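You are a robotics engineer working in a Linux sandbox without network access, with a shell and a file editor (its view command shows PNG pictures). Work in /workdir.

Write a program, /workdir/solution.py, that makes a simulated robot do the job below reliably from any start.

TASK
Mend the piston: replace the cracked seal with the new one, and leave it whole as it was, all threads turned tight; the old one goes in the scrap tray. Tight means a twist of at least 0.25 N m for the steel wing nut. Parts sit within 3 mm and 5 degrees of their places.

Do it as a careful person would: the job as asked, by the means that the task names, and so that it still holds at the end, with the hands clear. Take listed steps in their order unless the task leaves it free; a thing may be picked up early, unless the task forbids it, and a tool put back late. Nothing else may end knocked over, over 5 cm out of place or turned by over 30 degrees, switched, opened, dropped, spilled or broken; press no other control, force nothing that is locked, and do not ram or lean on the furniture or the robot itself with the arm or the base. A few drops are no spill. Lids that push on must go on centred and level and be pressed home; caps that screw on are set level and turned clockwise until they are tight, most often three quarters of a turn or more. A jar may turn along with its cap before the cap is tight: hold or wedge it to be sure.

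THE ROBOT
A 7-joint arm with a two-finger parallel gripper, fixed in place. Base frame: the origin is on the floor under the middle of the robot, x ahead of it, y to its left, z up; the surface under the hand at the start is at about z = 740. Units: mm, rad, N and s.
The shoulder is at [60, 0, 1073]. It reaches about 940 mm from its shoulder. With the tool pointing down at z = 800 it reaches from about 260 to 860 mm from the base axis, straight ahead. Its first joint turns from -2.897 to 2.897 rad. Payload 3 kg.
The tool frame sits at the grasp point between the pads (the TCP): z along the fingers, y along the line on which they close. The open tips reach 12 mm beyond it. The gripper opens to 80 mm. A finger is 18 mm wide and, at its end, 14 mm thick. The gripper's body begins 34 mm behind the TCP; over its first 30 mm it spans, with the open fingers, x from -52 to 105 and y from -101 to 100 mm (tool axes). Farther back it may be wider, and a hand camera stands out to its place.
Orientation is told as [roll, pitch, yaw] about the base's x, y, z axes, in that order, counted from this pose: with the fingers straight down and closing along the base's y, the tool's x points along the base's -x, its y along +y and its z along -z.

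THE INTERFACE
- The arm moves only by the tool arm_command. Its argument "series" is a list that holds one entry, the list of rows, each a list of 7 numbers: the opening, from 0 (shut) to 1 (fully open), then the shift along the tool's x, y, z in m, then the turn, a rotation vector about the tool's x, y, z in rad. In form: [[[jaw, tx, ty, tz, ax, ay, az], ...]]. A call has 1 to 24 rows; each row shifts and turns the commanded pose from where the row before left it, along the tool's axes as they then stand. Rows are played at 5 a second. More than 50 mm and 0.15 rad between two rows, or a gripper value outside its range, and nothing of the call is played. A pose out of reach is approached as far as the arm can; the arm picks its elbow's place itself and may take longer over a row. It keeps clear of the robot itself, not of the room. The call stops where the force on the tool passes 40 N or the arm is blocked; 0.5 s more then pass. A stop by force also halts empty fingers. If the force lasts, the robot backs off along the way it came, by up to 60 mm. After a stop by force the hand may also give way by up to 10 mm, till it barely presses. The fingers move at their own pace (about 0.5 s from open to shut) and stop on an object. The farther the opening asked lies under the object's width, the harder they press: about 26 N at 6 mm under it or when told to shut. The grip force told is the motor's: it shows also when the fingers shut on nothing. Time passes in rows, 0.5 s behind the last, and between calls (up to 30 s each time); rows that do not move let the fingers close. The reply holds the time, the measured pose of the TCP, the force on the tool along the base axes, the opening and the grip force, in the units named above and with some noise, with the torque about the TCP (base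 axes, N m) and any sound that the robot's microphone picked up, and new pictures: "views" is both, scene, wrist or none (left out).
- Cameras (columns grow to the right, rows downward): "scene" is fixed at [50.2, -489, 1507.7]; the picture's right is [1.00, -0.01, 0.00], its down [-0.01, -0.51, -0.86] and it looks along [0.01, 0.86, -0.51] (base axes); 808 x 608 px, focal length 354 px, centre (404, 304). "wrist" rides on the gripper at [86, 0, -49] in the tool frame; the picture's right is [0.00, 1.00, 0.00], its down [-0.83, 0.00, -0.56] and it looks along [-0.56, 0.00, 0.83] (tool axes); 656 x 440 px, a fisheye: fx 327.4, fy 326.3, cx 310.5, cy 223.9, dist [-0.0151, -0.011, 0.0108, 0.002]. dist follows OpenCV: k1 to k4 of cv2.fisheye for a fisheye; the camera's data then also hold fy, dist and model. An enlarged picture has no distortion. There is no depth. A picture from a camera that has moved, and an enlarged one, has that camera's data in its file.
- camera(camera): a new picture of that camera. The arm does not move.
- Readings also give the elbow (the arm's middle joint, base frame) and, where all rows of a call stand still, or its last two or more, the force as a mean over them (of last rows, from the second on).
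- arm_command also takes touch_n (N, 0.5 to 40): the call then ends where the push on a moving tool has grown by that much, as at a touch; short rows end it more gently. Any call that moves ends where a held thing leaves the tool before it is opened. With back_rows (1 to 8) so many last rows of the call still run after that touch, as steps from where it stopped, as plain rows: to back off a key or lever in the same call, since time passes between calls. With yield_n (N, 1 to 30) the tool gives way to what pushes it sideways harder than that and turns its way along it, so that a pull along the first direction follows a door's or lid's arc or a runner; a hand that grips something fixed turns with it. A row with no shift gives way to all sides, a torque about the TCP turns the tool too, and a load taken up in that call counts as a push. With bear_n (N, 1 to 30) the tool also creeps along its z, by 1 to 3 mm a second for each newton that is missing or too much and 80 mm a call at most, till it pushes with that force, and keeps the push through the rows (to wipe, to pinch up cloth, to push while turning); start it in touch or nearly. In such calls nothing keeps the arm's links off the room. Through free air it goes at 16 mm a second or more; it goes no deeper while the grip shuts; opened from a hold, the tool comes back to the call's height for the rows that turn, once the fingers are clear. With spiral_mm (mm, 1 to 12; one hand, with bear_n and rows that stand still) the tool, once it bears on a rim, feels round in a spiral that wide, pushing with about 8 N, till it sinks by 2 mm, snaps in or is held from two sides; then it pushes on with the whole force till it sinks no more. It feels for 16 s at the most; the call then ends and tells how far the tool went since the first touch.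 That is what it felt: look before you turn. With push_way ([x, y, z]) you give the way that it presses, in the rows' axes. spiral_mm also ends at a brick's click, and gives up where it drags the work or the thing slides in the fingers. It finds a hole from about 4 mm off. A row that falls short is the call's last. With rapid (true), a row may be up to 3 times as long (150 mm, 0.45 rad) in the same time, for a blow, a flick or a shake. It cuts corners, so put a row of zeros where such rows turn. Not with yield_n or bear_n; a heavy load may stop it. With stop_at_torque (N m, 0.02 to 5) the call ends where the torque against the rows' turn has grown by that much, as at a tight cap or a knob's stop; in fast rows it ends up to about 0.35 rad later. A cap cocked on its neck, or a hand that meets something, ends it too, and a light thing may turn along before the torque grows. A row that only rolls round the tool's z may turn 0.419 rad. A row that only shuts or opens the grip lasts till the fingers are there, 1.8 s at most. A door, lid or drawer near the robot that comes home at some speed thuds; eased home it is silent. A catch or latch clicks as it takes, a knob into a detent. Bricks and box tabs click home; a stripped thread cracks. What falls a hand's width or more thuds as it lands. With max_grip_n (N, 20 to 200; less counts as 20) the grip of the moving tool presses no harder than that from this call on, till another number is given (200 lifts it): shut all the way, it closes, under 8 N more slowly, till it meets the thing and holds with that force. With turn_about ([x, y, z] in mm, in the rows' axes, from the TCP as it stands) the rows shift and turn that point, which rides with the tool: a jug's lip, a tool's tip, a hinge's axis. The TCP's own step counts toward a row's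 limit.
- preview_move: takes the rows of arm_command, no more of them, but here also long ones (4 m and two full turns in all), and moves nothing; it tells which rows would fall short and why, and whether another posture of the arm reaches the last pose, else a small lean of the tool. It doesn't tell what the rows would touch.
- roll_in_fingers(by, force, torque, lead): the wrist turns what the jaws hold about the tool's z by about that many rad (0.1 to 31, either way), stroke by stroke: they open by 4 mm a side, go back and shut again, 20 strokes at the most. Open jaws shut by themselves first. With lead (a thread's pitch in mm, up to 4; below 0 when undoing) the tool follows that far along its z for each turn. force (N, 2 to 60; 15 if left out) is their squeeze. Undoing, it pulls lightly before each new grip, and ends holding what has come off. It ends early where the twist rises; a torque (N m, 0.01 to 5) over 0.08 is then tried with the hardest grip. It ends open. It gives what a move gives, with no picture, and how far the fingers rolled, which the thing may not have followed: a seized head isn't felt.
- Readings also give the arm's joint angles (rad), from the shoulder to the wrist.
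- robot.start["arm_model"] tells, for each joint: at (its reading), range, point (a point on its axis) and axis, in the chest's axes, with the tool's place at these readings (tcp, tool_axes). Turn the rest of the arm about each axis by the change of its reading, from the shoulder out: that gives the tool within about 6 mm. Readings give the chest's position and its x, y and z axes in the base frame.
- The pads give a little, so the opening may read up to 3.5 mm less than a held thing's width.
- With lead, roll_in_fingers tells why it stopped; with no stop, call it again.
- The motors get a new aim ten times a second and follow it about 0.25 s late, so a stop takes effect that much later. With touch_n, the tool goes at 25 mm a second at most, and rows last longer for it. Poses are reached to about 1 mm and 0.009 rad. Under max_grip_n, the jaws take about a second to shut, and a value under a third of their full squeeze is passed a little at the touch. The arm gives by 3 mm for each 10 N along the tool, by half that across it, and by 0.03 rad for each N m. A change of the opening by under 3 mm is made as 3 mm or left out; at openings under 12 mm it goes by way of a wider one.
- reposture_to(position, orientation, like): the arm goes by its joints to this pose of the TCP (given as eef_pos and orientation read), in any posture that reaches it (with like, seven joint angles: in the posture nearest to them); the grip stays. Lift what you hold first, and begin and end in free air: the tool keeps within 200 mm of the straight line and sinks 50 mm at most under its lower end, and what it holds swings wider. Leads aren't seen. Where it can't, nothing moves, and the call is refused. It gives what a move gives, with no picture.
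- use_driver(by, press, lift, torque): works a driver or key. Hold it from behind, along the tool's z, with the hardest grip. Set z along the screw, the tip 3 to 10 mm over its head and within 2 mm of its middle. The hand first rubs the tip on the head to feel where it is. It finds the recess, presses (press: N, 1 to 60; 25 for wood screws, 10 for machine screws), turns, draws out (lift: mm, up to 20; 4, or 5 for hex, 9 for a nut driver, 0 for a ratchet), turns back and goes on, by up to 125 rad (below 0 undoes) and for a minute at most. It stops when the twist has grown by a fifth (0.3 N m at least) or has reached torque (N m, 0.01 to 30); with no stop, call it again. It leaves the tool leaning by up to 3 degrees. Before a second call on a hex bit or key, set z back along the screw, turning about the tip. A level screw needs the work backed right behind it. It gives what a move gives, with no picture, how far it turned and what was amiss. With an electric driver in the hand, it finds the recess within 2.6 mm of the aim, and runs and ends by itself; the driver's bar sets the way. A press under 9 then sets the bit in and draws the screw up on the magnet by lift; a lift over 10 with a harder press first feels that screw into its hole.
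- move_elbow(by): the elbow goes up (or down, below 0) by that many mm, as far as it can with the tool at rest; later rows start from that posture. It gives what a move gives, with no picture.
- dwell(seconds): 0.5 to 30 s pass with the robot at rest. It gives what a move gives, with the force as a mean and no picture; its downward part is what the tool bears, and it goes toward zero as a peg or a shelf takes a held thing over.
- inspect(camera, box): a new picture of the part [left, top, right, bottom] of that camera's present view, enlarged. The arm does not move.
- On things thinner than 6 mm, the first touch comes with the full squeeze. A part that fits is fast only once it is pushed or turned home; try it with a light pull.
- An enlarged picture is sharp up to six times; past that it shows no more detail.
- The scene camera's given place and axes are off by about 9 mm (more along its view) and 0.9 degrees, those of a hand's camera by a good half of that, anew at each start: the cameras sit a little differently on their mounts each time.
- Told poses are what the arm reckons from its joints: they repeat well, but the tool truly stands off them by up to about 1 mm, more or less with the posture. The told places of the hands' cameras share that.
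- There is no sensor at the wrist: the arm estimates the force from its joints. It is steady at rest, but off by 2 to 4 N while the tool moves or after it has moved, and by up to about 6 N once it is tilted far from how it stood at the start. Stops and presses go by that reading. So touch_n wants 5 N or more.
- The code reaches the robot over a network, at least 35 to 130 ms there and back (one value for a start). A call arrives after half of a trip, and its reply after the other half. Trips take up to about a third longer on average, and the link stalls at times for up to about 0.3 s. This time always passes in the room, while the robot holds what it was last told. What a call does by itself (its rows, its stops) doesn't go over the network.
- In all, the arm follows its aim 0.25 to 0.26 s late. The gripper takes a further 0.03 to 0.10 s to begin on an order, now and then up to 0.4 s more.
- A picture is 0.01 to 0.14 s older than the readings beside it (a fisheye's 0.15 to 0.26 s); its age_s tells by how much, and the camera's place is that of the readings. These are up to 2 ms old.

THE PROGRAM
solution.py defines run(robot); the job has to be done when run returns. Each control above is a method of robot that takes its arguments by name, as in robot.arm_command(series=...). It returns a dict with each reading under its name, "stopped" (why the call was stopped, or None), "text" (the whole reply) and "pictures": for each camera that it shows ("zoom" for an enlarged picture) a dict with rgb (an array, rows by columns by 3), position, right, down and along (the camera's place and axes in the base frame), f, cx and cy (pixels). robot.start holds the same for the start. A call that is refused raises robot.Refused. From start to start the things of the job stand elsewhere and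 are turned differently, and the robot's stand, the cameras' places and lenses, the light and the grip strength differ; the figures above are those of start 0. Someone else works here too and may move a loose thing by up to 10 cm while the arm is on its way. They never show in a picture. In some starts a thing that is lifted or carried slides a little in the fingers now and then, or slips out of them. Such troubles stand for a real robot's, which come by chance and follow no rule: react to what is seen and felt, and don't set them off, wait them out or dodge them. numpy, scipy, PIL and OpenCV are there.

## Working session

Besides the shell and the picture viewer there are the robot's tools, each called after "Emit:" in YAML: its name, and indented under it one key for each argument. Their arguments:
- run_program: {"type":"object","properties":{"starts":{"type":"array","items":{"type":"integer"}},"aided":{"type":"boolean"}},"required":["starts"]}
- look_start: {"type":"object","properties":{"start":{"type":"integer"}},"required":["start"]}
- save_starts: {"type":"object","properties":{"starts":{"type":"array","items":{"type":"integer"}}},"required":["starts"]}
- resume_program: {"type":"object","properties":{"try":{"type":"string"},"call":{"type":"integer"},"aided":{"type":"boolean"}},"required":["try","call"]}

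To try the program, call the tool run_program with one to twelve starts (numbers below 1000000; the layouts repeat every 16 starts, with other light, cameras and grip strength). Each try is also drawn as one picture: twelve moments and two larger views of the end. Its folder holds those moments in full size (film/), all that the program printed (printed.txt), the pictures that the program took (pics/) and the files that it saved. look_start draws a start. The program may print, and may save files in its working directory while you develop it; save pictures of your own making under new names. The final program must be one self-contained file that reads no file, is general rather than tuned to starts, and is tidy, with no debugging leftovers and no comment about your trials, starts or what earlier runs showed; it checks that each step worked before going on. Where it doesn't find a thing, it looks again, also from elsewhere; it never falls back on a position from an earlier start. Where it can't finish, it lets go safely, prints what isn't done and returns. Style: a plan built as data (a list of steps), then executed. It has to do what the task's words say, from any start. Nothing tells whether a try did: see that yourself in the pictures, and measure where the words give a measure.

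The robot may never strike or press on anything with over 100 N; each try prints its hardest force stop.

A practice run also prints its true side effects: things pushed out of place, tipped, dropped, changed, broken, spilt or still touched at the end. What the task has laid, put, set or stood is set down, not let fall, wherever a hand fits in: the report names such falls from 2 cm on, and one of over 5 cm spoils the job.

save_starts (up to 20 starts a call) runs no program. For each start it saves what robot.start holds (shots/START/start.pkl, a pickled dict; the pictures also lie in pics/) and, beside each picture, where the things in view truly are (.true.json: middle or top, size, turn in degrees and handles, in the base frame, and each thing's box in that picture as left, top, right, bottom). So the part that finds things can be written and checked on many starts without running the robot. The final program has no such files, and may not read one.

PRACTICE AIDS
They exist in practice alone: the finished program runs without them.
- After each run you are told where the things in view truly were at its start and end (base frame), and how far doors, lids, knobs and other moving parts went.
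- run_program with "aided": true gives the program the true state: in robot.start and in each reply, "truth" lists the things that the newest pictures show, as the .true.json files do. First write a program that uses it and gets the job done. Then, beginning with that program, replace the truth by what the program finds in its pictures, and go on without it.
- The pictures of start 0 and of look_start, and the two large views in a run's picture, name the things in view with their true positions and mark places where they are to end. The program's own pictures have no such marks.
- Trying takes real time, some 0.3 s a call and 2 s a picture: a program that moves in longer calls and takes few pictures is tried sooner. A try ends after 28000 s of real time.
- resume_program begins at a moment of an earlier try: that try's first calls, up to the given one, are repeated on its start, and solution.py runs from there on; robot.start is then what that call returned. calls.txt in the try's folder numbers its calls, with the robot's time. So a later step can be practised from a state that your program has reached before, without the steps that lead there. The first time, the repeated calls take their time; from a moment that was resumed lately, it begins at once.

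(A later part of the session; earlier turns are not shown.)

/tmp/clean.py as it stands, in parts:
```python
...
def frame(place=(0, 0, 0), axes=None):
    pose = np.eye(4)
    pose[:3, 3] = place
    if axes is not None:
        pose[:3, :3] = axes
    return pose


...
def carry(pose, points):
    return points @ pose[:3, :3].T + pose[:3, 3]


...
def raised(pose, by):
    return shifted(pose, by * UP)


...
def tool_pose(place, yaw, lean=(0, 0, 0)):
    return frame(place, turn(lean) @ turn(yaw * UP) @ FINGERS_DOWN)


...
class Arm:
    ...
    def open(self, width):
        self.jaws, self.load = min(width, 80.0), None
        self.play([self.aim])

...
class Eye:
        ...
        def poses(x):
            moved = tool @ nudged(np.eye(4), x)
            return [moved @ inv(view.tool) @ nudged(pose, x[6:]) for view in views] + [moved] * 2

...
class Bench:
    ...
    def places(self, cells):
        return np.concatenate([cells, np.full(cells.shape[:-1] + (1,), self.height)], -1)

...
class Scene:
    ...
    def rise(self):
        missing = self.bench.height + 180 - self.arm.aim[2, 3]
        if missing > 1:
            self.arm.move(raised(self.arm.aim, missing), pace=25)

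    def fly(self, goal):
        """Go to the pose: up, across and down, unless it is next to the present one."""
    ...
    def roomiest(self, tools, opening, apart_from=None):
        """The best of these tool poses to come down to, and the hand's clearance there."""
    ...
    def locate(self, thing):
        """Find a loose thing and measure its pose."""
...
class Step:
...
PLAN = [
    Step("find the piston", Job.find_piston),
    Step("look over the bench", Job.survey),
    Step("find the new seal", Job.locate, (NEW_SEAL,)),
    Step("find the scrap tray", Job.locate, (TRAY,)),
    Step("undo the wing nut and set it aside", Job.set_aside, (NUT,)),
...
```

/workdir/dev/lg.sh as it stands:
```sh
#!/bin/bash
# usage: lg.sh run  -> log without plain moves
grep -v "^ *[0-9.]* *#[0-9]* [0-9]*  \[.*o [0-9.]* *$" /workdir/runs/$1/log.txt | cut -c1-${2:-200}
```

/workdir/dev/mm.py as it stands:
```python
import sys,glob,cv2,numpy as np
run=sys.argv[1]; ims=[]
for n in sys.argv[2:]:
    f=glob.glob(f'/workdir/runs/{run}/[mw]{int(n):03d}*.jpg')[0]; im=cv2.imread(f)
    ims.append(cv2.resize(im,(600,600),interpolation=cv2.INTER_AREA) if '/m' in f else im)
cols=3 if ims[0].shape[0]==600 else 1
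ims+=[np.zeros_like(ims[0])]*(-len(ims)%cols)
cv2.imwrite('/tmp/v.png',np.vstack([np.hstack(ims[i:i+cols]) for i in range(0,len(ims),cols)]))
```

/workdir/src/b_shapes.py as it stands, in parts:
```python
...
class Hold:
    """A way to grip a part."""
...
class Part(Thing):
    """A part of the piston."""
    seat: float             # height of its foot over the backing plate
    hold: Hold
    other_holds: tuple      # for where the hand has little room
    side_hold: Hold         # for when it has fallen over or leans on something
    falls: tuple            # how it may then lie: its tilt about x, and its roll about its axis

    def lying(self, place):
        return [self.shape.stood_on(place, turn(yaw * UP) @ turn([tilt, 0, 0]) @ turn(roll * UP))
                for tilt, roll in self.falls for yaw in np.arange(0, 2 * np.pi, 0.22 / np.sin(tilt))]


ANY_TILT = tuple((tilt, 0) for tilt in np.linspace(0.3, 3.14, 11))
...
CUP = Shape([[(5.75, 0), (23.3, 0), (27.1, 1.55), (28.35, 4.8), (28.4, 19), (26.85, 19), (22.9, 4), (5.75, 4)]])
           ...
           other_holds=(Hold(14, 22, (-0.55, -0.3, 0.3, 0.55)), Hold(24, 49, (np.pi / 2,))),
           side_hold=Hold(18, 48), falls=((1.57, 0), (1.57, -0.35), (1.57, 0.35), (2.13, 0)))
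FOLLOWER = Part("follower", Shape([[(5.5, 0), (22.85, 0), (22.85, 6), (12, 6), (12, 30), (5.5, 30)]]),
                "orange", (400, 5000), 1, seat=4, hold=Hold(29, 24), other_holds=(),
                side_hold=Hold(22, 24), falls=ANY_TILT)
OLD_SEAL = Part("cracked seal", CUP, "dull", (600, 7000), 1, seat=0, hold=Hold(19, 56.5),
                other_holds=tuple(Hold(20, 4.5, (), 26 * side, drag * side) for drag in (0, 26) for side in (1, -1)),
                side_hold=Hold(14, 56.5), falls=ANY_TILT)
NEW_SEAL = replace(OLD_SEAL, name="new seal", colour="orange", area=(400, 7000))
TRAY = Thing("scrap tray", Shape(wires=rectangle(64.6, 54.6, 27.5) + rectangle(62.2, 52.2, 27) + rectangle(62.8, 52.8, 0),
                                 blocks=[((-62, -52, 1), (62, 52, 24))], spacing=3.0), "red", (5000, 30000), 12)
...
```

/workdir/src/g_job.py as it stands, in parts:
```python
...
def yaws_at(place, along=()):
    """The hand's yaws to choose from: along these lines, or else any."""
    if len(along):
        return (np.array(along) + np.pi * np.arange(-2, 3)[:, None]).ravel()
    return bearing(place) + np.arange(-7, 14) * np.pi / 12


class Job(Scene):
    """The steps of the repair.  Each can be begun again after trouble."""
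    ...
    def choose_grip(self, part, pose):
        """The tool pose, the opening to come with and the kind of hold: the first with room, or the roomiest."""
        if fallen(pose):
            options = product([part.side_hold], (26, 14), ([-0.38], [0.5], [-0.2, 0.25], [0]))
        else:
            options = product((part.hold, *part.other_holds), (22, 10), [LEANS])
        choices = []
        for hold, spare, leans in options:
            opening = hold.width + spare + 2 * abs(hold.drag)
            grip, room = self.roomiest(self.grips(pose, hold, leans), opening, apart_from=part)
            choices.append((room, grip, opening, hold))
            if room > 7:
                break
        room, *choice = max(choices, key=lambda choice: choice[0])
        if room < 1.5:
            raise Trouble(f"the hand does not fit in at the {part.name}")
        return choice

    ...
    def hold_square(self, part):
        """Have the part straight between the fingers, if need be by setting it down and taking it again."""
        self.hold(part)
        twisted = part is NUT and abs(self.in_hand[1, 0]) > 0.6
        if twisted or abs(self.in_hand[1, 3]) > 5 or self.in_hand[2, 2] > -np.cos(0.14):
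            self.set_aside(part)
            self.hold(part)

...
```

```bash
cd /workdir; dev/lg.sh 026_start108 170 | awk '/STEP dump/{f=1} f' | head -70
```

```text
 314.8 === STEP dump cracked seal   
 314.8 take_off cracked seal
 322.1   match 048_cup [658.04 304.05 816.52] yaw 134.8 tilt 0.1 share 0.88 moved [ 0.29 -0.25  0.32] cpu 0.5
 322.1 grasp cracked seal  
 324.9       #214 9 {'touch_n': 8} [657.4, 305.0, 835.3] [0.002, 0.002, 0.469] F [0.4, -0.1, 0.8] Tz -0.03 o 78.1 
 327.4       TRUE cracked seal [657.0, 305.0, 826.0] -44.0 0
 329.1       TRUE cracked seal [657.0, 305.0, 879.0] -44.0 0
 329.1       #216 14 {'touch_n': 15} [657.6, 305.0, 888.5] [0.002, 0.0, 0.469] F [1.4, 0.9, -0.9] Tz -0.2 o 55.0 
 332.5       TRUE cracked seal [657.0, 305.0, 910.0] -44.0 0
 334.6   match 049_cup [-0.08 -0.05 19.1 ] yaw 71.9 tilt 179.9 share 0.81 moved [10.6  -0.05  3.66] cpu 0.8
 334.6   check_grip [-0.08 -0.05 19.1 ] axis [   -1.44    -0.4  -1000.  ]
 334.6   roomiest [633.71 184.73 920.21] [ 0.31  0.   -0.    0.  ] room 22.0
 334.6       TRUE cracked seal [633.0, 185.0, 909.0] -53.0 0
 337.3       TRUE cracked seal [633.0, 185.0, 910.0] -53.0 0
 338.4   match 050_tray [634.33 184.17 740.32] yaw 74.3 tilt 0.0 share 0.87 moved [ 0.61 -0.56  0.12] cpu 0.6
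 338.4       TRUE cracked seal [647.0, 230.0, 910.0] -53.0 0
 340.2       TRUE cracked seal [647.0, 231.0, 792.0] -53.0 0
 341.8       TRUE backing plate [658.0, 305.0, 813.0] -47.0 0
 341.8       TRUE cracked seal [641.0, 219.0, 762.0] -50.0 23
 344.7 === STEP scrap cracked seal
 344.7 pick_up cracked seal
 344.7   roomiest [646.7  230.7  920.21] [ 0.37  0.   -0.    0.  ] room 22.0
 346.6   match 051_cup [648.51 217.28 744.05] yaw -0.0 tilt 0.0 share 0.31 moved [  1.81 -13.42   3.84] cpu 0.7
 346.6   match 052_cup [642.28 222.25 754.73] yaw -12.5 tilt 24.5 share 0.63 moved [ -4.42 -11.26   5.64] cpu 4.9
 346.6   roomiest [641.36 216.51 767.47] [ 1.41  0.38 -0.06  0.  ] room 0.0
 346.6   roomiest none
 346.6   roomiest [641.36 216.51 767.47] [ 1.41  0.2  -0.03  0.  ] room 0.0
 346.6   roomiest [641.36 216.51 767.47] [ 1.41  0.   -0.    0.  ] room 0.0
 346.6   roomiest [641.36 216.51 767.47] [ 1.41  0.38 -0.06  0.  ] room 0.0
 346.6   roomiest none
 346.6   roomiest [641.36 216.51 767.47] [ 1.41  0.2  -0.03  0.  ] room 0.5
 346.6   roomiest [641.36 216.51 767.47] [ 1.41  0.   -0.    0.  ] room 0.5
 346.6 PRINT Trouble: the hand does not fit in at the cracked seal.
 346.6 recover 
 346.6 pick_up cracked seal
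 346.6   roomiest [642.28 222.25 920.21] [ 0.36  0.   -0.    0.  ] room 22.0
 354.6   match 053_cup [647.84 218.47 745.05] yaw 0.9 tilt 0.0 share 0.30 moved [ 5.56 -3.77  4.85] cpu 0.8
 354.6   match 054_cup [642.86 222.32 754.55] yaw -9.4 tilt 22.7 share 0.90 moved [ 0.58 -2.73  5.46] cpu 5.1
 354.6   roomiest [641.4  217.11 767.46] [ 1.3   0.37 -0.1   0.  ] room 0.0
 354.6   roomiest none
 354.6   roomiest [641.4  217.11 767.46] [ 1.3   0.19 -0.05  0.  ] room 0.0
 354.6   roomiest [641.4  217.11 767.46] [ 1.3  0.  -0.   0. ] room 0.0
 354.6   roomiest [641.4  217.11 767.46] [ 1.3   0.37 -0.1   0.  ] room 0.0
 354.6   roomiest none
 354.6   roomiest [641.4  217.11 767.46] [ 1.3   0.19 -0.05  0.  ] room 0.3
 354.6   roomiest [641.4  217.11 767.46] [ 1.3  0.  -0.   0. ] room 0.3
 354.6 PRINT Trouble: the hand does not fit in at the cracked seal.
 354.6 recover 
 354.6 pick_up cracked seal
 354.6   roomiest [642.86 222.32 920.21] [ 0.36  0.   -0.    0.  ] room 22.0
 362.8   match 055_cup [647.35 218.11 745.39] yaw 4.9 tilt 0.0 share 0.33 moved [ 4.49 -4.21  5.19] cpu 1.0
 362.8   match 056_cup [642.88 222.27 754.5 ] yaw -11.4 tilt 22.8 share 0.87 moved [ 0.03 -2.86  5.41] cpu 5.6
 362.8   roomiest [641.42 217.05 767.41] [ 1.3   0.37 -0.1   0.  ] room 0.0
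 362.8   roomiest none
 362.8   roomiest [641.42 217.05 767.41] [ 1.3   0.19 -0.05  0.  ] room 0.0
 362.8   roomiest [641.42 217.05 767.41] [ 1.3  0.  -0.   0. ] room 0.0
 362.8   roomiest [641.42 217.05 767.41] [ 1.3   0.37 -0.1   0.  ] room 0.0
 362.8   roomiest none
 362.8   roomiest [641.42 217.05 767.41] [ 1.3   0.19 -0.05  0.  ] room 0.3
 362.8   roomiest [641.42 217.05 767.41] [ 1.3  0.  -0.   0. ] room 0.3
 362.8 PRINT Trouble: the hand does not fit in at the cracked seal.
 362.8 recover 
 362.8 pick_up cracked seal
 362.8   roomiest [642.88 222.27 920.21] [ 0.36  0.   -0.    0.  ] room 22.0
 371.8   match 057_cup [647.27 218.08 744.47] yaw -0.2 tilt 0.0 share 0.32 moved [ 4.39 -4.19  4.26] cpu 0.9
 371.8   match 058_cup [642.46 222.41 754.49] yaw -8.5 tilt 24.5 share 0.61 moved [-0.41 -2.67  5.4 ] cpu 5.6
 371.8   roomiest [641.48 216.7  767.23] [ 1.4   0.37 -0.06  0.  ] room 0.0
 371.8   roomiest none
 371.8   roomiest [641.48 216.7  767.23] [ 1.4   0.2  -0.03  0.  ] room 0.0
 371.8   roomiest [641.48 216.7  767.23] [ 1.4  0.  -0.   0. ] room 0.0
```

View /workdir/runs/026_start108/film.png

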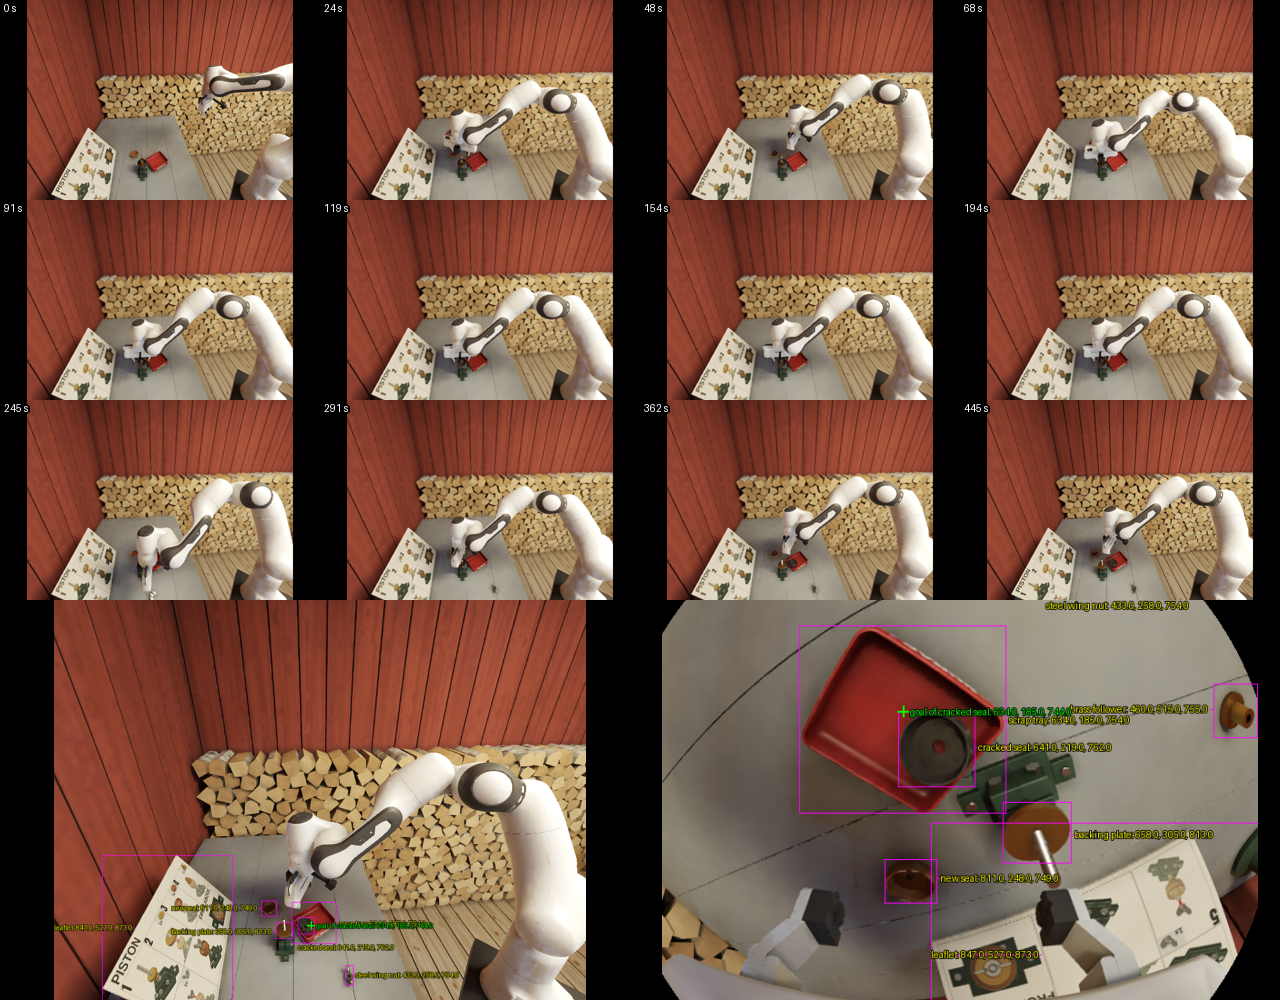

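```bash
cd /workdir; cat dev/ed.py; python3 - <<'EOF'
import re
def sub(f,a,b):
    s=open(f).read(); assert s.count(a)==1,(f,a,s.count(a)); open(f,'w').write(s.replace(a,b))
f='src/b_shapes.py'
sub(f,"    side_hold: Hold         # for when it has fallen over or leans on something\n","    side_holds: tuple       # for when it has fallen over or leans on something\n")
sub(f,"side_hold=Hold(18, 48),","side_holds=(Hold(18, 48),),")
sub(f,"side_hold=Hold(22, 24),","side_holds=(Hold(22, 24),),")
sub(f,'''OLD_SEAL = Part("cracked seal", CUP, "dull", (600, 7000), 1, seat=0, hold=Hold(19, 56.5),
                other_holds=tuple(Hold(20, 4.5, (), 26 * side, drag * side) for drag in (0, 26) for side in (1, -1)),
                side_hold=Hold(14, 56.5), falls=ANY_TILT)''','''BY_THE_WALL = tuple(Hold(20, 4.5, (), 26 * side, drag * side) for drag in (0, 26) for side in (1, -1))
OLD_SEAL = Part("cracked seal", CUP, "dull", (600, 7000), 1, seat=0, hold=Hold(19, 56.5), other_holds=BY_THE_WALL,
                side_holds=(Hold(14, 56.5), *BY_THE_WALL), falls=ANY_TILT)''')
sub('src/g_job.py',"product([part.side_hold], (26, 14),","product(part.side_holds, (26, 14),")
EOF
cat > dev/x_rim.py <<'EOF'

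def dump(job, part, x, y, z):
    job.hold_square(part)
    tray = job.locate(TRAY)
    place = carry(tray, np.array([x, y, z]))
    tool, room = job.roomiest([tool_pose(place, yaw) for yaw in yaws_at(place)], 80)
    if room < 3: tool = raised(tool, 30)
    job.fly(tool)
    job.poses[part] = frame(job.bench.places(job.arm.tool[:2, 3]))
    job.arm.open(80); job.rise()

_steps = []
for _a in ((48., 10, 58), (0, 60., 58), (-66., 0, 58), (0, -42., 58)):
    _steps += [Step("dump cup", dump, (OLD_SEAL, *_a)), Step("scrap", Job.scrap, (OLD_SEAL,))]
PLAN[6:] = _steps
EOF
dev/build.sh dev/x_rim.py
```

```text
def sub(p,*pairs):
    s=open(p).read()
    for a,b in pairs:
        assert s.count(a)==1,(p,a,s.count(a))
        s=s.replace(a,b)
    open(p,'w').write(s)
def between(p,a,b,new):
    s=open(p).read(); i=s.index(a); j=s.index(b,i) if b else len(s)
    open(p,'w').write(s[:i]+new+s[j:])
1411 /tmp/clean.py
```

Emit:
run_program:
  starts: [108]
  aided: true

```text
start 108: the program ran to its end; ended at 999 s after 698 calls; force stops 0; side effects: none; picture: runs/027_start108/film.png
truly, at the start (base frame, mm): backing plate middle [658.0, 304.0, 813.0], turned -45.0 degrees; new seal middle [811.0, 248.0, 749.0], turned -21.0 degrees; brass follower middle [658.0, 304.0, 835.0], turned -45.0 degrees; steel wing nut middle [658.0, 304.0, 864.0], turned -45.0 degrees; cracked seal middle [658.0, 304.0, 825.0], turned -45.0 degrees; scrap tray top [634.0, 185.0, 744.0], turned -106.0 degrees
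truly, at the end (base frame, mm): backing plate middle [658.0, 304.0, 813.0], turned -45.0 degrees; new seal middle [811.0, 248.0, 749.0], turned -21.0 degrees; brass follower middle [420.0, 272.0, 755.0], turned -31.0 degrees; cracked seal middle [635.0, 183.0, 753.0], turned 81.0 degrees; scrap tray top [634.0, 184.0, 744.0], turned -106.0 degrees; scrap tray middle [634.0, 184.0, 754.0], turned -106.0 degrees; leaflet middle [847.0, 527.0, 873.0], turned -39.0 degrees
Trouble: the follower slipped out of the fingers.
Trouble: the follower slipped out of the fingers.
Trouble: the follower slipped out of the fingers.
Trouble: the cracked seal is no longer where it was.
Trouble: the cracked seal is no longer where it was.
Trouble: the cracked seal slipped out of the fingers.
Trouble: the cracked seal is no longer where it was.
Trouble: the cracked seal is no longer where it was.
Trouble: the cracked seal slipped out of the fingers.
The piston has its new seal, and the cracked one is in the scrap tray.
```

```bash
cd /workdir; dev/lg.sh 027_start108 150 | awk '/STEP dump/{f=1} f' | grep -v "roomiest\|^ *[0-9.]* *#\|check_grip\|wide\|free_spot" | awk '!/TRUE/ || / 7[0-9][0-9]\.0\]/' | head -190
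```

```text
 287.4 === STEP dump cracked seal   
 287.4 take_off cracked seal
 294.3   match 043_cup [657.75 304.4  816.37] yaw 134.9 tilt 0.1 share 0.90 moved [-0.2   0.17  0.14] cpu 0.5
 294.3 grasp cracked seal  
 308.9   match 044_cup [ 0.46 -0.01 19.2 ] yaw 72.4 tilt 179.7 share 0.80 moved [10.86 -0.01  3.37] cpu 0.7
 312.7   match 045_tray [634.23 184.67 740.43] yaw 74.2 tilt 0.0 share 0.88 moved [ 0.31 -0.29  0.21] cpu 0.6
 315.5       TRUE cracked seal [637.0, 234.0, 789.0] -5.0 0
 317.1       TRUE cracked seal [636.0, 226.0, 766.0] -8.0 31
 319.8 === STEP scrap cracked seal
 319.8 pick_up cracked seal
 322.7   match 046_cup [644.65 224.41 740.7 ] yaw -0.4 tilt 0.0 share 0.27 moved [ 7.15 -9.69  0.47] cpu 1.0
 322.7   match 047_cup [637.27 230.71 758.26] yaw -17.7 tilt 31.5 share 0.87 moved [-0.22 -6.2   9.16] cpu 5.2
 335.6   match 048_cup [637.16 230.65 758.17] yaw -21.2 tilt 31.5 share 0.82 moved [-0.11 -0.06 -0.1 ] cpu 0.5
 335.6 grasp cracked seal  
 340.5       TRUE cracked seal [636.0, 223.0, 766.0] -2.0 33
 340.5       TRUE scrap tray [634.0, 184.0, 754.0] -106.0 0
 344.6   match 049_cup [-4.9  26.06 19.1 ] yaw -91.2 tilt 158.5 share 0.87 moved [12.16  0.06  6.94] cpu 0.7
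 344.6   match 050_cup [-4.93 26.06 19.11] yaw -91.4 tilt 158.5 share 0.87 moved [9.9  0.   6.12] cpu 0.7
 350.6 bring_over 
 352.1       TRUE cracked seal [668.0, -36.0, 788.0] -78.0 3
 353.7       TRUE cracked seal [668.0, -36.0, 789.0] -78.0 3
 354.8   match 052_cup [-4.65 25.7  20.34] yaw -87.8 tilt 160.8 share 0.86 moved [10.21 -0.36  7.35] cpu 0.7
 354.8 set_down   
 354.8       TRUE cracked seal [668.0, -37.0, 750.0] -79.0 1
 358.7       TRUE cracked seal [668.0, -33.0, 749.0] -77.0 0
 362.3   match 053_cup [668.32 -33.1  740.22] yaw -1.8 tilt 0.0 share 0.87 moved [ 0.32  2.9  -0.01] cpu 0.5
 362.3 pick_up cracked seal
 366.9   match 054_cup [668.19 -33.02 740.61] yaw 1.2 tilt 0.0 share 0.85 moved [-0.12  0.08  0.39] cpu 0.7
 371.9   match 055_cup [668.35 -33.03 740.4 ] yaw 2.3 tilt 0.0 share 0.86 moved [ 0.16 -0.01 -0.21] cpu 0.5
 371.9 grasp cracked seal  
 377.0       TRUE cracked seal [668.0, -33.0, 750.0] -77.0 0
 381.4   match 056_cup [ 0.47  0.04 18.94] yaw 172.9 tilt 179.9 share 0.85 moved [10.86  0.04  3.15] cpu 0.8
 385.7   match 057_tray [634.32 184.17 740.51] yaw 74.3 tilt 0.0 share 0.92 moved [ 0.09 -0.51  0.28] cpu 0.6
 385.7 bring_over 
 389.2       TRUE cracked seal [634.0, 183.0, 788.0] -132.0 0
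 392.0   match 058_cup [ 0.45  0.03 23.29] yaw 172.1 tilt 179.9 share 0.82 moved [10.76 -0.01  7.39] cpu 0.7
 392.0   match 059_tray [634.54 184.52 739.95] yaw 74.2 tilt 0.0 share 0.56 moved [ 0.22  0.35 -0.55] cpu 0.2
 392.0 set_down   
 392.0       TRUE cracked seal [634.0, 184.0, 754.0] -132.0 0
 396.2       TRUE cracked seal [634.0, 184.0, 753.0] -132.0 0
 399.8   match 060_cup [634.77 184.03 744.24] yaw -0.9 tilt 0.0 share 0.85 moved [ 0.23 -0.48  0.29] cpu 0.5
 399.8 === STEP dump cracked seal   
 399.8 pick_up cracked seal
 405.9   match 061_cup [634.52 183.86 744.67] yaw -5.0 tilt 0.0 share 0.92 moved [-0.25 -0.17  4.44] cpu 1.0
 413.0   match 062_cup [634.53 183.68 744.39] yaw -5.0 tilt 0.0 share 0.93 moved [ 0.01 -0.18 -0.27] cpu 0.4
 413.0 grasp cracked seal  
 417.9       TRUE cracked seal [634.0, 184.0, 753.0] -131.0 0
 422.3   match 063_cup [  1.98 -25.74  21.13] yaw -157.9 tilt 173.3 share 0.75 moved [12.46  0.26  2.72] cpu 0.7
 422.3   match 064_cup [  1.98 -25.74  21.13] yaw -158.0 tilt 173.3 share 0.77 moved [12.28  0.01  2.57] cpu 0.8
 427.8 bring_over 
 429.1       TRUE cracked seal [711.0, -17.0, 790.0] -147.0 1
 430.7       TRUE cracked seal [711.0, -17.0, 790.0] -147.0 0
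 431.8   match 066_cup [  2.3  -25.76  21.42] yaw -159.2 tilt 174.0 share 0.81 moved [12.6  -0.02  2.86] cpu 0.8
 431.8 set_down   
 431.8       TRUE cracked seal [711.0, -16.0, 750.0] -147.0 0
 435.8       TRUE cracked seal [711.0, -17.0, 749.0] -147.0 0
 439.4   match 067_cup [710.97 -16.55 740.5 ] yaw -0.4 tilt 0.0 share 0.84 moved [-1.03 -0.55  0.27] cpu 0.5
 439.4 pick_up cracked seal
 443.6   match 068_cup [711.34 -16.59 740.76] yaw 5.8 tilt 0.0 share 0.81 moved [ 0.37 -0.04  0.53] cpu 0.8
 448.7   match 069_cup [711.33 -16.59 740.43] yaw 4.3 tilt 0.0 share 0.83 moved [-0.01 -0.   -0.33] cpu 0.5
 448.7 grasp cracked seal  
 455.8       TRUE cracked seal [711.0, -17.0, 750.0] -147.0 0
 460.2   match 070_cup [-0.41  0.1  19.32] yaw 176.6 tilt 179.7 share 0.85 moved [11.04  0.1   3.92] cpu 0.8
 464.5   match 071_tray [634.37 184.55 740.35] yaw 74.2 tilt 0.0 share 0.89 moved [-0.17  0.03  0.12] cpu 0.6
 466.5       TRUE cracked seal [576.0, 201.0, 787.0] -124.0 0
 468.2       TRUE cracked seal [568.0, 203.0, 766.0] -118.0 49
 470.8 === STEP scrap cracked seal
 470.8 pick_up cracked seal
 472.8   match 072_cup [572.95 206.86 745.48] yaw -3.7 tilt 0.0 share 0.32 moved [-2.45  5.96  5.25] cpu 1.0
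 472.8   match 073_cup [574.86 201.26 760.4 ] yaw -103.3 tilt 49.1 share 0.96 moved [-0.54 -2.44 11.29] cpu 5.4
 485.1   match 074_cup [574.63 201.53 760.21] yaw -103.3 tilt 49.1 share 0.89 moved [-0.23  0.26 -0.19] cpu 0.4
 485.1 grasp cracked seal  
 492.0       TRUE cracked seal [567.0, 203.0, 767.0] -118.0 49
 496.9   match 075_cup [-8.02 -0.1  11.41] yaw -91.7 tilt 142.3 share 0.78 moved [ 5.66 -0.1   6.03] cpu 0.6
 496.9   match 076_cup [-8.01 -0.11 11.42] yaw -91.6 tilt 142.3 share 0.79 moved [ 5.06 -0.01  6.53] cpu 0.6
 502.1 bring_over 
 504.8       TRUE cracked seal [713.0, -16.0, 790.0] -139.0 0
 506.7       TRUE cracked seal [713.0, -16.0, 791.0] -139.0 0
 507.8   match 078_cup [-8.09 -0.11 11.43] yaw -91.1 tilt 142.3 share 0.79 moved [4.97 0.   6.53] cpu 0.6
 507.8 set_down   
 507.8       TRUE cracked seal [713.0, -15.0, 751.0] -139.0 0
 511.7       TRUE cracked seal [713.0, -15.0, 749.0] -139.0 0
 515.1   match 079_cup [713.05 -15.59 740.34] yaw -2.5 tilt 0.0 share 0.83 moved [1.05 0.41 0.12] cpu 0.5
 515.1 pick_up cracked seal
 520.9   match 080_cup [713.02 -15.58 740.57] yaw 1.0 tilt 0.0 share 0.80 moved [-0.02  0.01  0.34] cpu 0.7
 525.6   match 081_cup [712.73 -15.3  740.34] yaw 0.6 tilt 0.0 share 0.83 moved [-0.3   0.28 -0.23] cpu 0.5
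 525.6 grasp cracked seal  
 532.8       TRUE cracked seal [713.0, -15.0, 750.0] -138.0 0
 537.1   match 082_cup [-0.54 -0.02 18.98] yaw 178.7 tilt 179.7 share 0.84 moved [10.61 -0.02  3.51] cpu 0.8
 541.5   match 083_tray [634.14 184.09 740.59] yaw 74.2 tilt 0.0 share 0.90 moved [-0.23 -0.46  0.36] cpu 0.6
 541.5 bring_over 
 544.9       TRUE cracked seal [635.0, 185.0, 795.0] 166.0 0
 546.5       TRUE cracked seal [634.0, 184.0, 795.0] 166.0 0
 547.6   match 084_cup [-0.53  0.   18.98] yaw -179.6 tilt 179.7 share 0.82 moved [10.63  0.02  3.62] cpu 0.6
 547.6   match 085_tray [634.62 184.86 740.34] yaw 74.4 tilt 0.0 share 0.63 moved [ 0.48  0.77 -0.24] cpu 0.2
 547.6 set_down   
 547.6       TRUE cracked seal [636.0, 185.0, 754.0] 166.0 0
 552.1       TRUE cracked seal [634.0, 184.0, 753.0] 165.0 0
 555.7   match 086_cup [634.65 184.34 744.26] yaw 0.2 tilt 0.0 share 0.86 moved [ 0.03 -0.52 -0.08] cpu 0.5
 555.7 === STEP dump cracked seal   
 555.7 pick_up cracked seal
 561.7   match 087_cup [634.59 184.06 744.53] yaw -2.3 tilt 0.0 share 0.92 moved [-0.07 -0.28  4.31] cpu 0.8
 568.4   match 088_cup [634.26 184.13 744.36] yaw -2.8 tilt 0.0 share 0.89 moved [-0.33  0.07 -0.18] cpu 0.5
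 568.4 grasp cracked seal  
 575.7       TRUE cracked seal [635.0, 185.0, 754.0] 167.0 0
 580.0   match 089_cup [  1.49 -25.61  19.62] yaw -158.8 tilt 173.7 share 0.78 moved [10.56  0.39  2.53] cpu 0.7
 580.0   match 090_cup [  1.49 -25.6   19.63] yaw -159.1 tilt 173.8 share 0.76 moved [11.33  0.    2.6 ] cpu 0.7
 585.4 bring_over 
 586.7       TRUE cracked seal [708.0, -16.0, 789.0] 147.0 1
 588.3       TRUE cracked seal [707.0, -16.0, 789.0] 147.0 1
 589.4   match 092_cup [  1.36 -25.62  20.35] yaw -157.4 tilt 174.5 share 0.82 moved [11.22 -0.02  3.3 ] cpu 0.7
 589.4 set_down   
 589.4       TRUE cracked seal [707.0, -16.0, 750.0] 147.0 1
 593.4       TRUE cracked seal [707.0, -16.0, 749.0] 147.0 0
 597.0   match 093_cup [707.55 -16.3  740.76] yaw -6.7 tilt 0.0 share 0.85 moved [-0.45 -0.3   0.54] cpu 0.5
 597.0 pick_up cracked seal
 601.1   match 094_cup [707.79 -16.44 740.75] yaw 1.2 tilt 0.0 share 0.81 moved [ 0.24 -0.14  0.52] cpu 0.7
 603.4       TRUE cracked seal [651.0, -18.0, 749.0] 147.0 0
 605.0       TRUE cracked seal [629.0, -18.0, 749.0] 145.0 0
 606.1   match 095_cup [715.97 -10.12 739.7 ] yaw 1.2 tilt 0.0 share 0.06 moved [ 8.18  6.32 -1.05] cpu 0.5
 606.1 PRINT Trouble: the cracked seal is no longer where it was.
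 606.1 recover 
 608.4 pick_up cracked seal
 609.5   match 096_cup [684.73 -46.02 739.55] yaw 0.0 tilt 0.0 share 0.07 moved [-23.06 -29.59  -0.68] cpu 0.7
 609.5   match 097_cup [725.81 -27.33 772.46] yaw -45.5 tilt 102.7 share 0.52 moved [ 18.03 -13.7   25.36] cpu 5.2
 621.8   match 098_cup [723.58 -29.37 772.62] yaw -45.5 tilt 103.5 share 0.09 moved [-2.23 -2.05  0.16] cpu 0.4
 621.8 PRINT Trouble: the cracked seal is no longer where it was.
 621.8 recover 
 624.0 pick_up cracked seal
 627.6   match 099_cup [771.92 -57.33 739.31] yaw -1.4 tilt 0.0 share 0.05 moved [ 46.11 -30.    -0.92] cpu 0.7
 627.6   match 100_cup [719.57 -20.14 771.2 ] yaw -45.2 tilt 101.4 share 0.45 moved [-6.24  4.38 24.09] cpu 5.1
 627.6   spots dull [[630.0, -16.0], [711.0, 288.0]]
 636.3   match 102_cup [629.21 -17.76 740.61] yaw -1.8 tilt 0.0 share 0.84 moved [-0.71 -1.91  0.38] cpu 0.7
 640.8   match 103_cup [629.02 -17.91 740.5 ] yaw -3.5 tilt 0.0 share 0.86 moved [-0.19 -0.15 -0.11] cpu 0.4
 640.8 grasp cracked seal  
 652.3   match 104_cup [ 0.24  0.04 19.55] yaw -179.7 tilt 179.9 share 0.82 moved [10.93  0.04  3.36] cpu 0.7
 656.4   match 105_tray [634.43 184.47 740.48] yaw 74.2 tilt 0.0 share 0.90 moved [-0.19 -0.38  0.26] cpu 0.6
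 658.4       TRUE cracked seal [616.0, 121.0, 788.0] 160.0 0
 660.0       TRUE cracked seal [615.0, 111.0, 768.0] 159.0 64
 662.6 === STEP scrap cracked seal
 662.6 pick_up cracked seal
 664.6   match 106_cup [626.35 109.16 739.87] yaw 0.1 tilt 0.0 share 0.16 moved [  9.85 -12.04  -0.36] cpu 0.8
 664.6   match 107_cup [617.82 119.8  764.26] yaw -17.4 tilt 64.5 share 0.81 moved [ 1.33 -4.21 15.15] cpu 4.7
 676.5   match 108_cup [617.66 119.2  764.26] yaw -17.4 tilt 64.5 share 0.76 moved [-0.16 -0.59  0.01] cpu 0.4
 676.5 grasp cracked seal  
 683.4       TRUE cracked seal [615.0, 111.0, 768.0] 159.0 65
 688.1   match 109_cup [-11.36   0.03   9.26] yaw -87.8 tilt 126.7 share 0.71 moved [3.17 0.03 8.86] cpu 0.6
 688.1   match 110_cup [-11.37   0.02   9.26] yaw -87.8 tilt 126.7 share 0.69 moved [ 3.23 -0.01  8.03] cpu 0.5
 694.8 bring_over 
 696.9       TRUE cracked seal [324.0, 401.0, 794.0] 132.0 7
 699.6   match 112_cup [-11.27   0.05   9.22] yaw -88.0 tilt 126.9 share 0.93 moved [3.34 0.03 7.99] cpu 0.5
 699.6 set_down   
 699.6       TRUE cracked seal [324.0, 401.0, 752.0] 132.0 6
 703.6       TRUE cracked seal [325.0, 402.0, 749.0] 132.0 0
 707.2   match 113_cup [325.06 401.91 740.12] yaw 0.1 tilt 0.0 share 0.92 moved [ 1.06  1.91 -0.1 ] cpu 0.4
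 707.2 pick_up cracked seal
 712.4   match 114_cup [324.59 401.98 740.55] yaw 0.9 tilt 0.0 share 0.87 moved [-0.47  0.07  0.32] cpu 0.7
 716.9   match 115_cup [324.56 401.86 740.59] yaw 0.9 tilt 0.0 share 0.87 moved [-0.03 -0.12  0.04] cpu 0.4
 716.9 grasp cracked seal  
 724.0       TRUE cracked seal [324.0, 402.0, 750.0] 132.0 0
 728.4   match 116_cup [ 0.23  0.12 18.58] yaw -123.1 tilt 179.4 share 0.80 moved [10.52  0.12  3.18] cpu 0.8
 728.4       TRUE cracked seal [420.0, 364.0, 749.0] 121.0 0
 731.2 PRINT Trouble: the cracked seal slipped out of the fingers.
 731.2 recover 
 732.3 pick_up cracked seal
 734.2   match 117_cup [420.19 364.4  740.93] yaw -0.2 tilt 0.0 share 0.90 moved [-35.41  14.8    0.7 ] cpu 0.7
 740.1   match 118_cup [420.29 364.33 740.35] yaw -1.4 tilt 0.0 share 0.87 moved [ 0.1  -0.08 -0.58] cpu 0.5
 740.1 grasp cracked seal  
 745.2       TRUE cracked seal [420.0, 364.0, 750.0] 121.0 0
 749.8   match 119_cup [-0.79  0.07 18.83] yaw -133.8 tilt 179.9 share 0.80 moved [10.67  0.07  3.72] cpu 0.8
 754.6   match 120_tray [634.13 184.41 740.38] yaw 74.2 tilt 0.0 share 0.88 moved [-0.3  -0.07  0.16] cpu 0.5
 754.6 bring_over 
 758.0       TRUE cracked seal [634.0, 184.0, 793.0] 18.0 0
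 759.6       TRUE cracked seal [633.0, 184.0, 793.0] 18.0 0
 760.7   match 121_cup [-0.75  0.07 18.82] yaw -133.4 tilt 179.9 share 0.77 moved [10.54 -0.01  3.72] cpu 0.6
 760.7   match 122_tray [634.64 184.55 739.97] yaw 74.3 tilt 0.0 share 0.63 moved [ 0.52  0.14 -0.41] cpu 0.2
 760.7 set_down   
 760.7       TRUE cracked seal [634.0, 185.0, 754.0] 18.0 0
 764.9       TRUE cracked seal [637.0, 186.0, 753.0] 19.0 0
 768.3   match 123_cup [637.12 185.84 744.45] yaw -2.3 tilt 0.0 share 0.83 moved [2.47 1.29 0.47] cpu 0.4
 768.3 === STEP dump cracked seal   
 768.3 pick_up cracked seal
 774.3   match 124_cup [636.91 185.83 744.57] yaw 0.1 tilt 0.0 share 0.92 moved [-0.21 -0.01  4.35] cpu 0.9
 784.0   match 125_cup [637.16 185.5  744.27] yaw 1.2 tilt 0.0 share 0.85 moved [ 0.25 -0.33 -0.3 ] cpu 0.4
 784.0 grasp cracked seal  
 788.9       TRUE cracked seal [637.0, 185.0, 753.0] 18.0 0
 793.3   match 126_cup [  0.11 -25.45  20.32] yaw -58.8 tilt 179.9 share 0.82 moved [11.71  0.55  3.62] cpu 0.8
 793.3   match 127_cup [  0.15 -25.4   20.28] yaw -56.0 tilt 179.9 share 0.81 moved [11.53  0.04  3.44] cpu 0.7
 799.7 bring_over 
 801.0       TRUE cracked seal [324.0, 399.0, 790.0] -48.0 0
```

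```bash
cd /workdir; python3 dev/mm.py 027_start108 96 97 100 47 73 107; dev/lg.sh 027_start108 150 | awk '$1>800' | grep -v "roomiest\|^ *[0-9.]* *#\|check_grip\|wide\|free_spot\|TRUE" | head -70
```

```text
 803.7   match 129_cup [  0.23 -25.35  20.21] yaw -56.9 tilt 179.9 share 0.82 moved [11.56  0.06  3.39] cpu 0.7
 803.7 set_down   
 811.4   match 130_cup [323.73 399.38 740.34] yaw 1.9 tilt 0.0 share 0.88 moved [-0.27 -0.62  0.11] cpu 0.5
 811.4 pick_up cracked seal
 815.6   match 131_cup [324.2  399.44 740.63] yaw 0.3 tilt 0.0 share 0.84 moved [0.48 0.06 0.4 ] cpu 0.7
 820.5   match 132_cup [324.04 399.04 740.4 ] yaw 0.7 tilt 0.0 share 0.89 moved [-0.16 -0.4  -0.23] cpu 0.4
 820.5 grasp cracked seal  
 832.0   match 133_cup [-0.14  0.08 19.07] yaw -125.8 tilt 179.8 share 0.83 moved [10.92  0.08  3.25] cpu 0.7
 837.6   match 134_tray [634.36 184.38 740.63] yaw 74.2 tilt 0.0 share 0.90 moved [-0.28 -0.17  0.41] cpu 0.5
 844.1 === STEP scrap cracked seal
 844.1 pick_up cracked seal
 846.7   match 135_cup [660.08 178.43 746.16] yaw -8.0 tilt 0.0 share 0.35 moved [-13.72   6.03   5.94] cpu 0.8
 846.7   match 136_cup [661.  175.1 754.4] yaw -108.4 tilt 22.7 share 0.95 moved [-12.8   -0.11   5.29] cpu 5.6
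 862.3   match 137_cup [661.78 174.57 754.04] yaw -108.1 tilt 23.0 share 0.90 moved [ 0.78 -0.53 -0.36] cpu 0.4
 862.3 PRINT Trouble: the cracked seal is no longer where it was.
 862.3 recover 
 864.5 pick_up cracked seal
 870.5   match 138_cup [660.99 178.04 746.42] yaw 4.2 tilt 0.0 share 0.35 moved [-0.01  2.94  6.19] cpu 0.9
 870.5   match 139_cup [661.33 174.95 754.36] yaw -105.3 tilt 22.7 share 0.96 moved [ 0.34 -2.95  5.25] cpu 5.4
 885.6   match 140_cup [661.68 174.61 754.18] yaw -102.9 tilt 22.9 share 0.90 moved [ 0.35 -0.34 -0.18] cpu 0.5
 885.6 PRINT Trouble: the cracked seal is no longer where it was.
 885.6 recover 
 887.9 pick_up cracked seal
 893.9   match 141_cup [661.09 177.78 746.52] yaw 3.8 tilt 0.0 share 0.36 moved [-0.24  2.82  6.29] cpu 0.9
 893.9   match 142_cup [661.46 174.7  754.34] yaw -107.5 tilt 22.8 share 0.95 moved [ 0.13 -3.06  5.23] cpu 5.2
 908.8   match 143_cup [661.35 174.55 754.16] yaw -97.7 tilt 23.0 share 0.90 moved [-0.11 -0.15 -0.17] cpu 0.5
 908.8 grasp cracked seal  
 917.9   match 144_cup [  9.02 -26.02  17.05] yaw 75.4 tilt 147.0 share 0.70 moved [10.05 -0.02 -3.26] cpu 0.8
 917.9   match 145_cup [  9.04 -25.97  17.06] yaw 75.3 tilt 147.0 share 0.68 moved [11.22  0.05 -2.11] cpu 0.7
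 925.2 bring_over 
 930.0   match 147_cup [  8.95 -25.99  17.07] yaw 75.3 tilt 147.0 share 0.72 moved [11.13 -0.02 -2.11] cpu 0.7
 930.0 set_down   
 937.6   match 148_cup [324.29 399.44 740.43] yaw -1.2 tilt 0.0 share 0.81 moved [ 0.29 -0.56  0.2 ] cpu 0.5
 937.6 pick_up cracked seal
 942.9   match 149_cup [324.59 399.57 740.69] yaw 1.4 tilt 0.0 share 0.82 moved [0.3  0.13 0.47] cpu 0.8
 948.0   match 150_cup [324.54 399.37 740.23] yaw 0.7 tilt 0.0 share 0.86 moved [-0.05 -0.21 -0.47] cpu 0.5
 948.0 grasp cracked seal  
 957.5   match 151_cup [ 0.08  0.03 18.94] yaw -124.3 tilt 179.8 share 0.80 moved [11.07  0.03  3.35] cpu 0.8
 959.7 PRINT Trouble: the cracked seal slipped out of the fingers.
 959.7 recover 
 960.8 pick_up cracked seal
 962.7   match 152_cup [366.56 388.28 740.98] yaw 1.3 tilt 0.0 share 0.89 moved [-33.84  13.28   0.76] cpu 0.7
 968.6   match 153_cup [366.56 388.19 740.55] yaw -3.0 tilt 0.0 share 0.86 moved [ 0.   -0.09 -0.44] cpu 0.5
 968.6 grasp cracked seal  
 978.7   match 154_cup [-0.16  0.03 19.45] yaw -122.5 tilt 179.9 share 0.83 moved [11.11  0.03  3.59] cpu 0.8
 984.0   match 155_tray [634.03 184.33 740.43] yaw 74.2 tilt 0.0 share 0.86 moved [-0.33 -0.05  0.21] cpu 0.6
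 984.0 bring_over 
 990.4   match 156_cup [-0.19  0.04 19.46] yaw -121.6 tilt 179.9 share 0.79 moved [10.92  0.    3.49] cpu 0.8
 990.4   match 157_tray [634.44 184.93 740.28] yaw 74.3 tilt 0.0 share 0.60 moved [ 0.41  0.6  -0.15] cpu 0.2
 990.4 set_down   
 998.5   match 158_cup [635.39 183.17 744.63] yaw -1.0 tilt 0.0 share 0.84 moved [ 0.95 -1.76  0.35] cpu 0.4
 998.5 PRINT The piston has its new seal, and the cracked one is in the scrap tray.
 998.5 END
```

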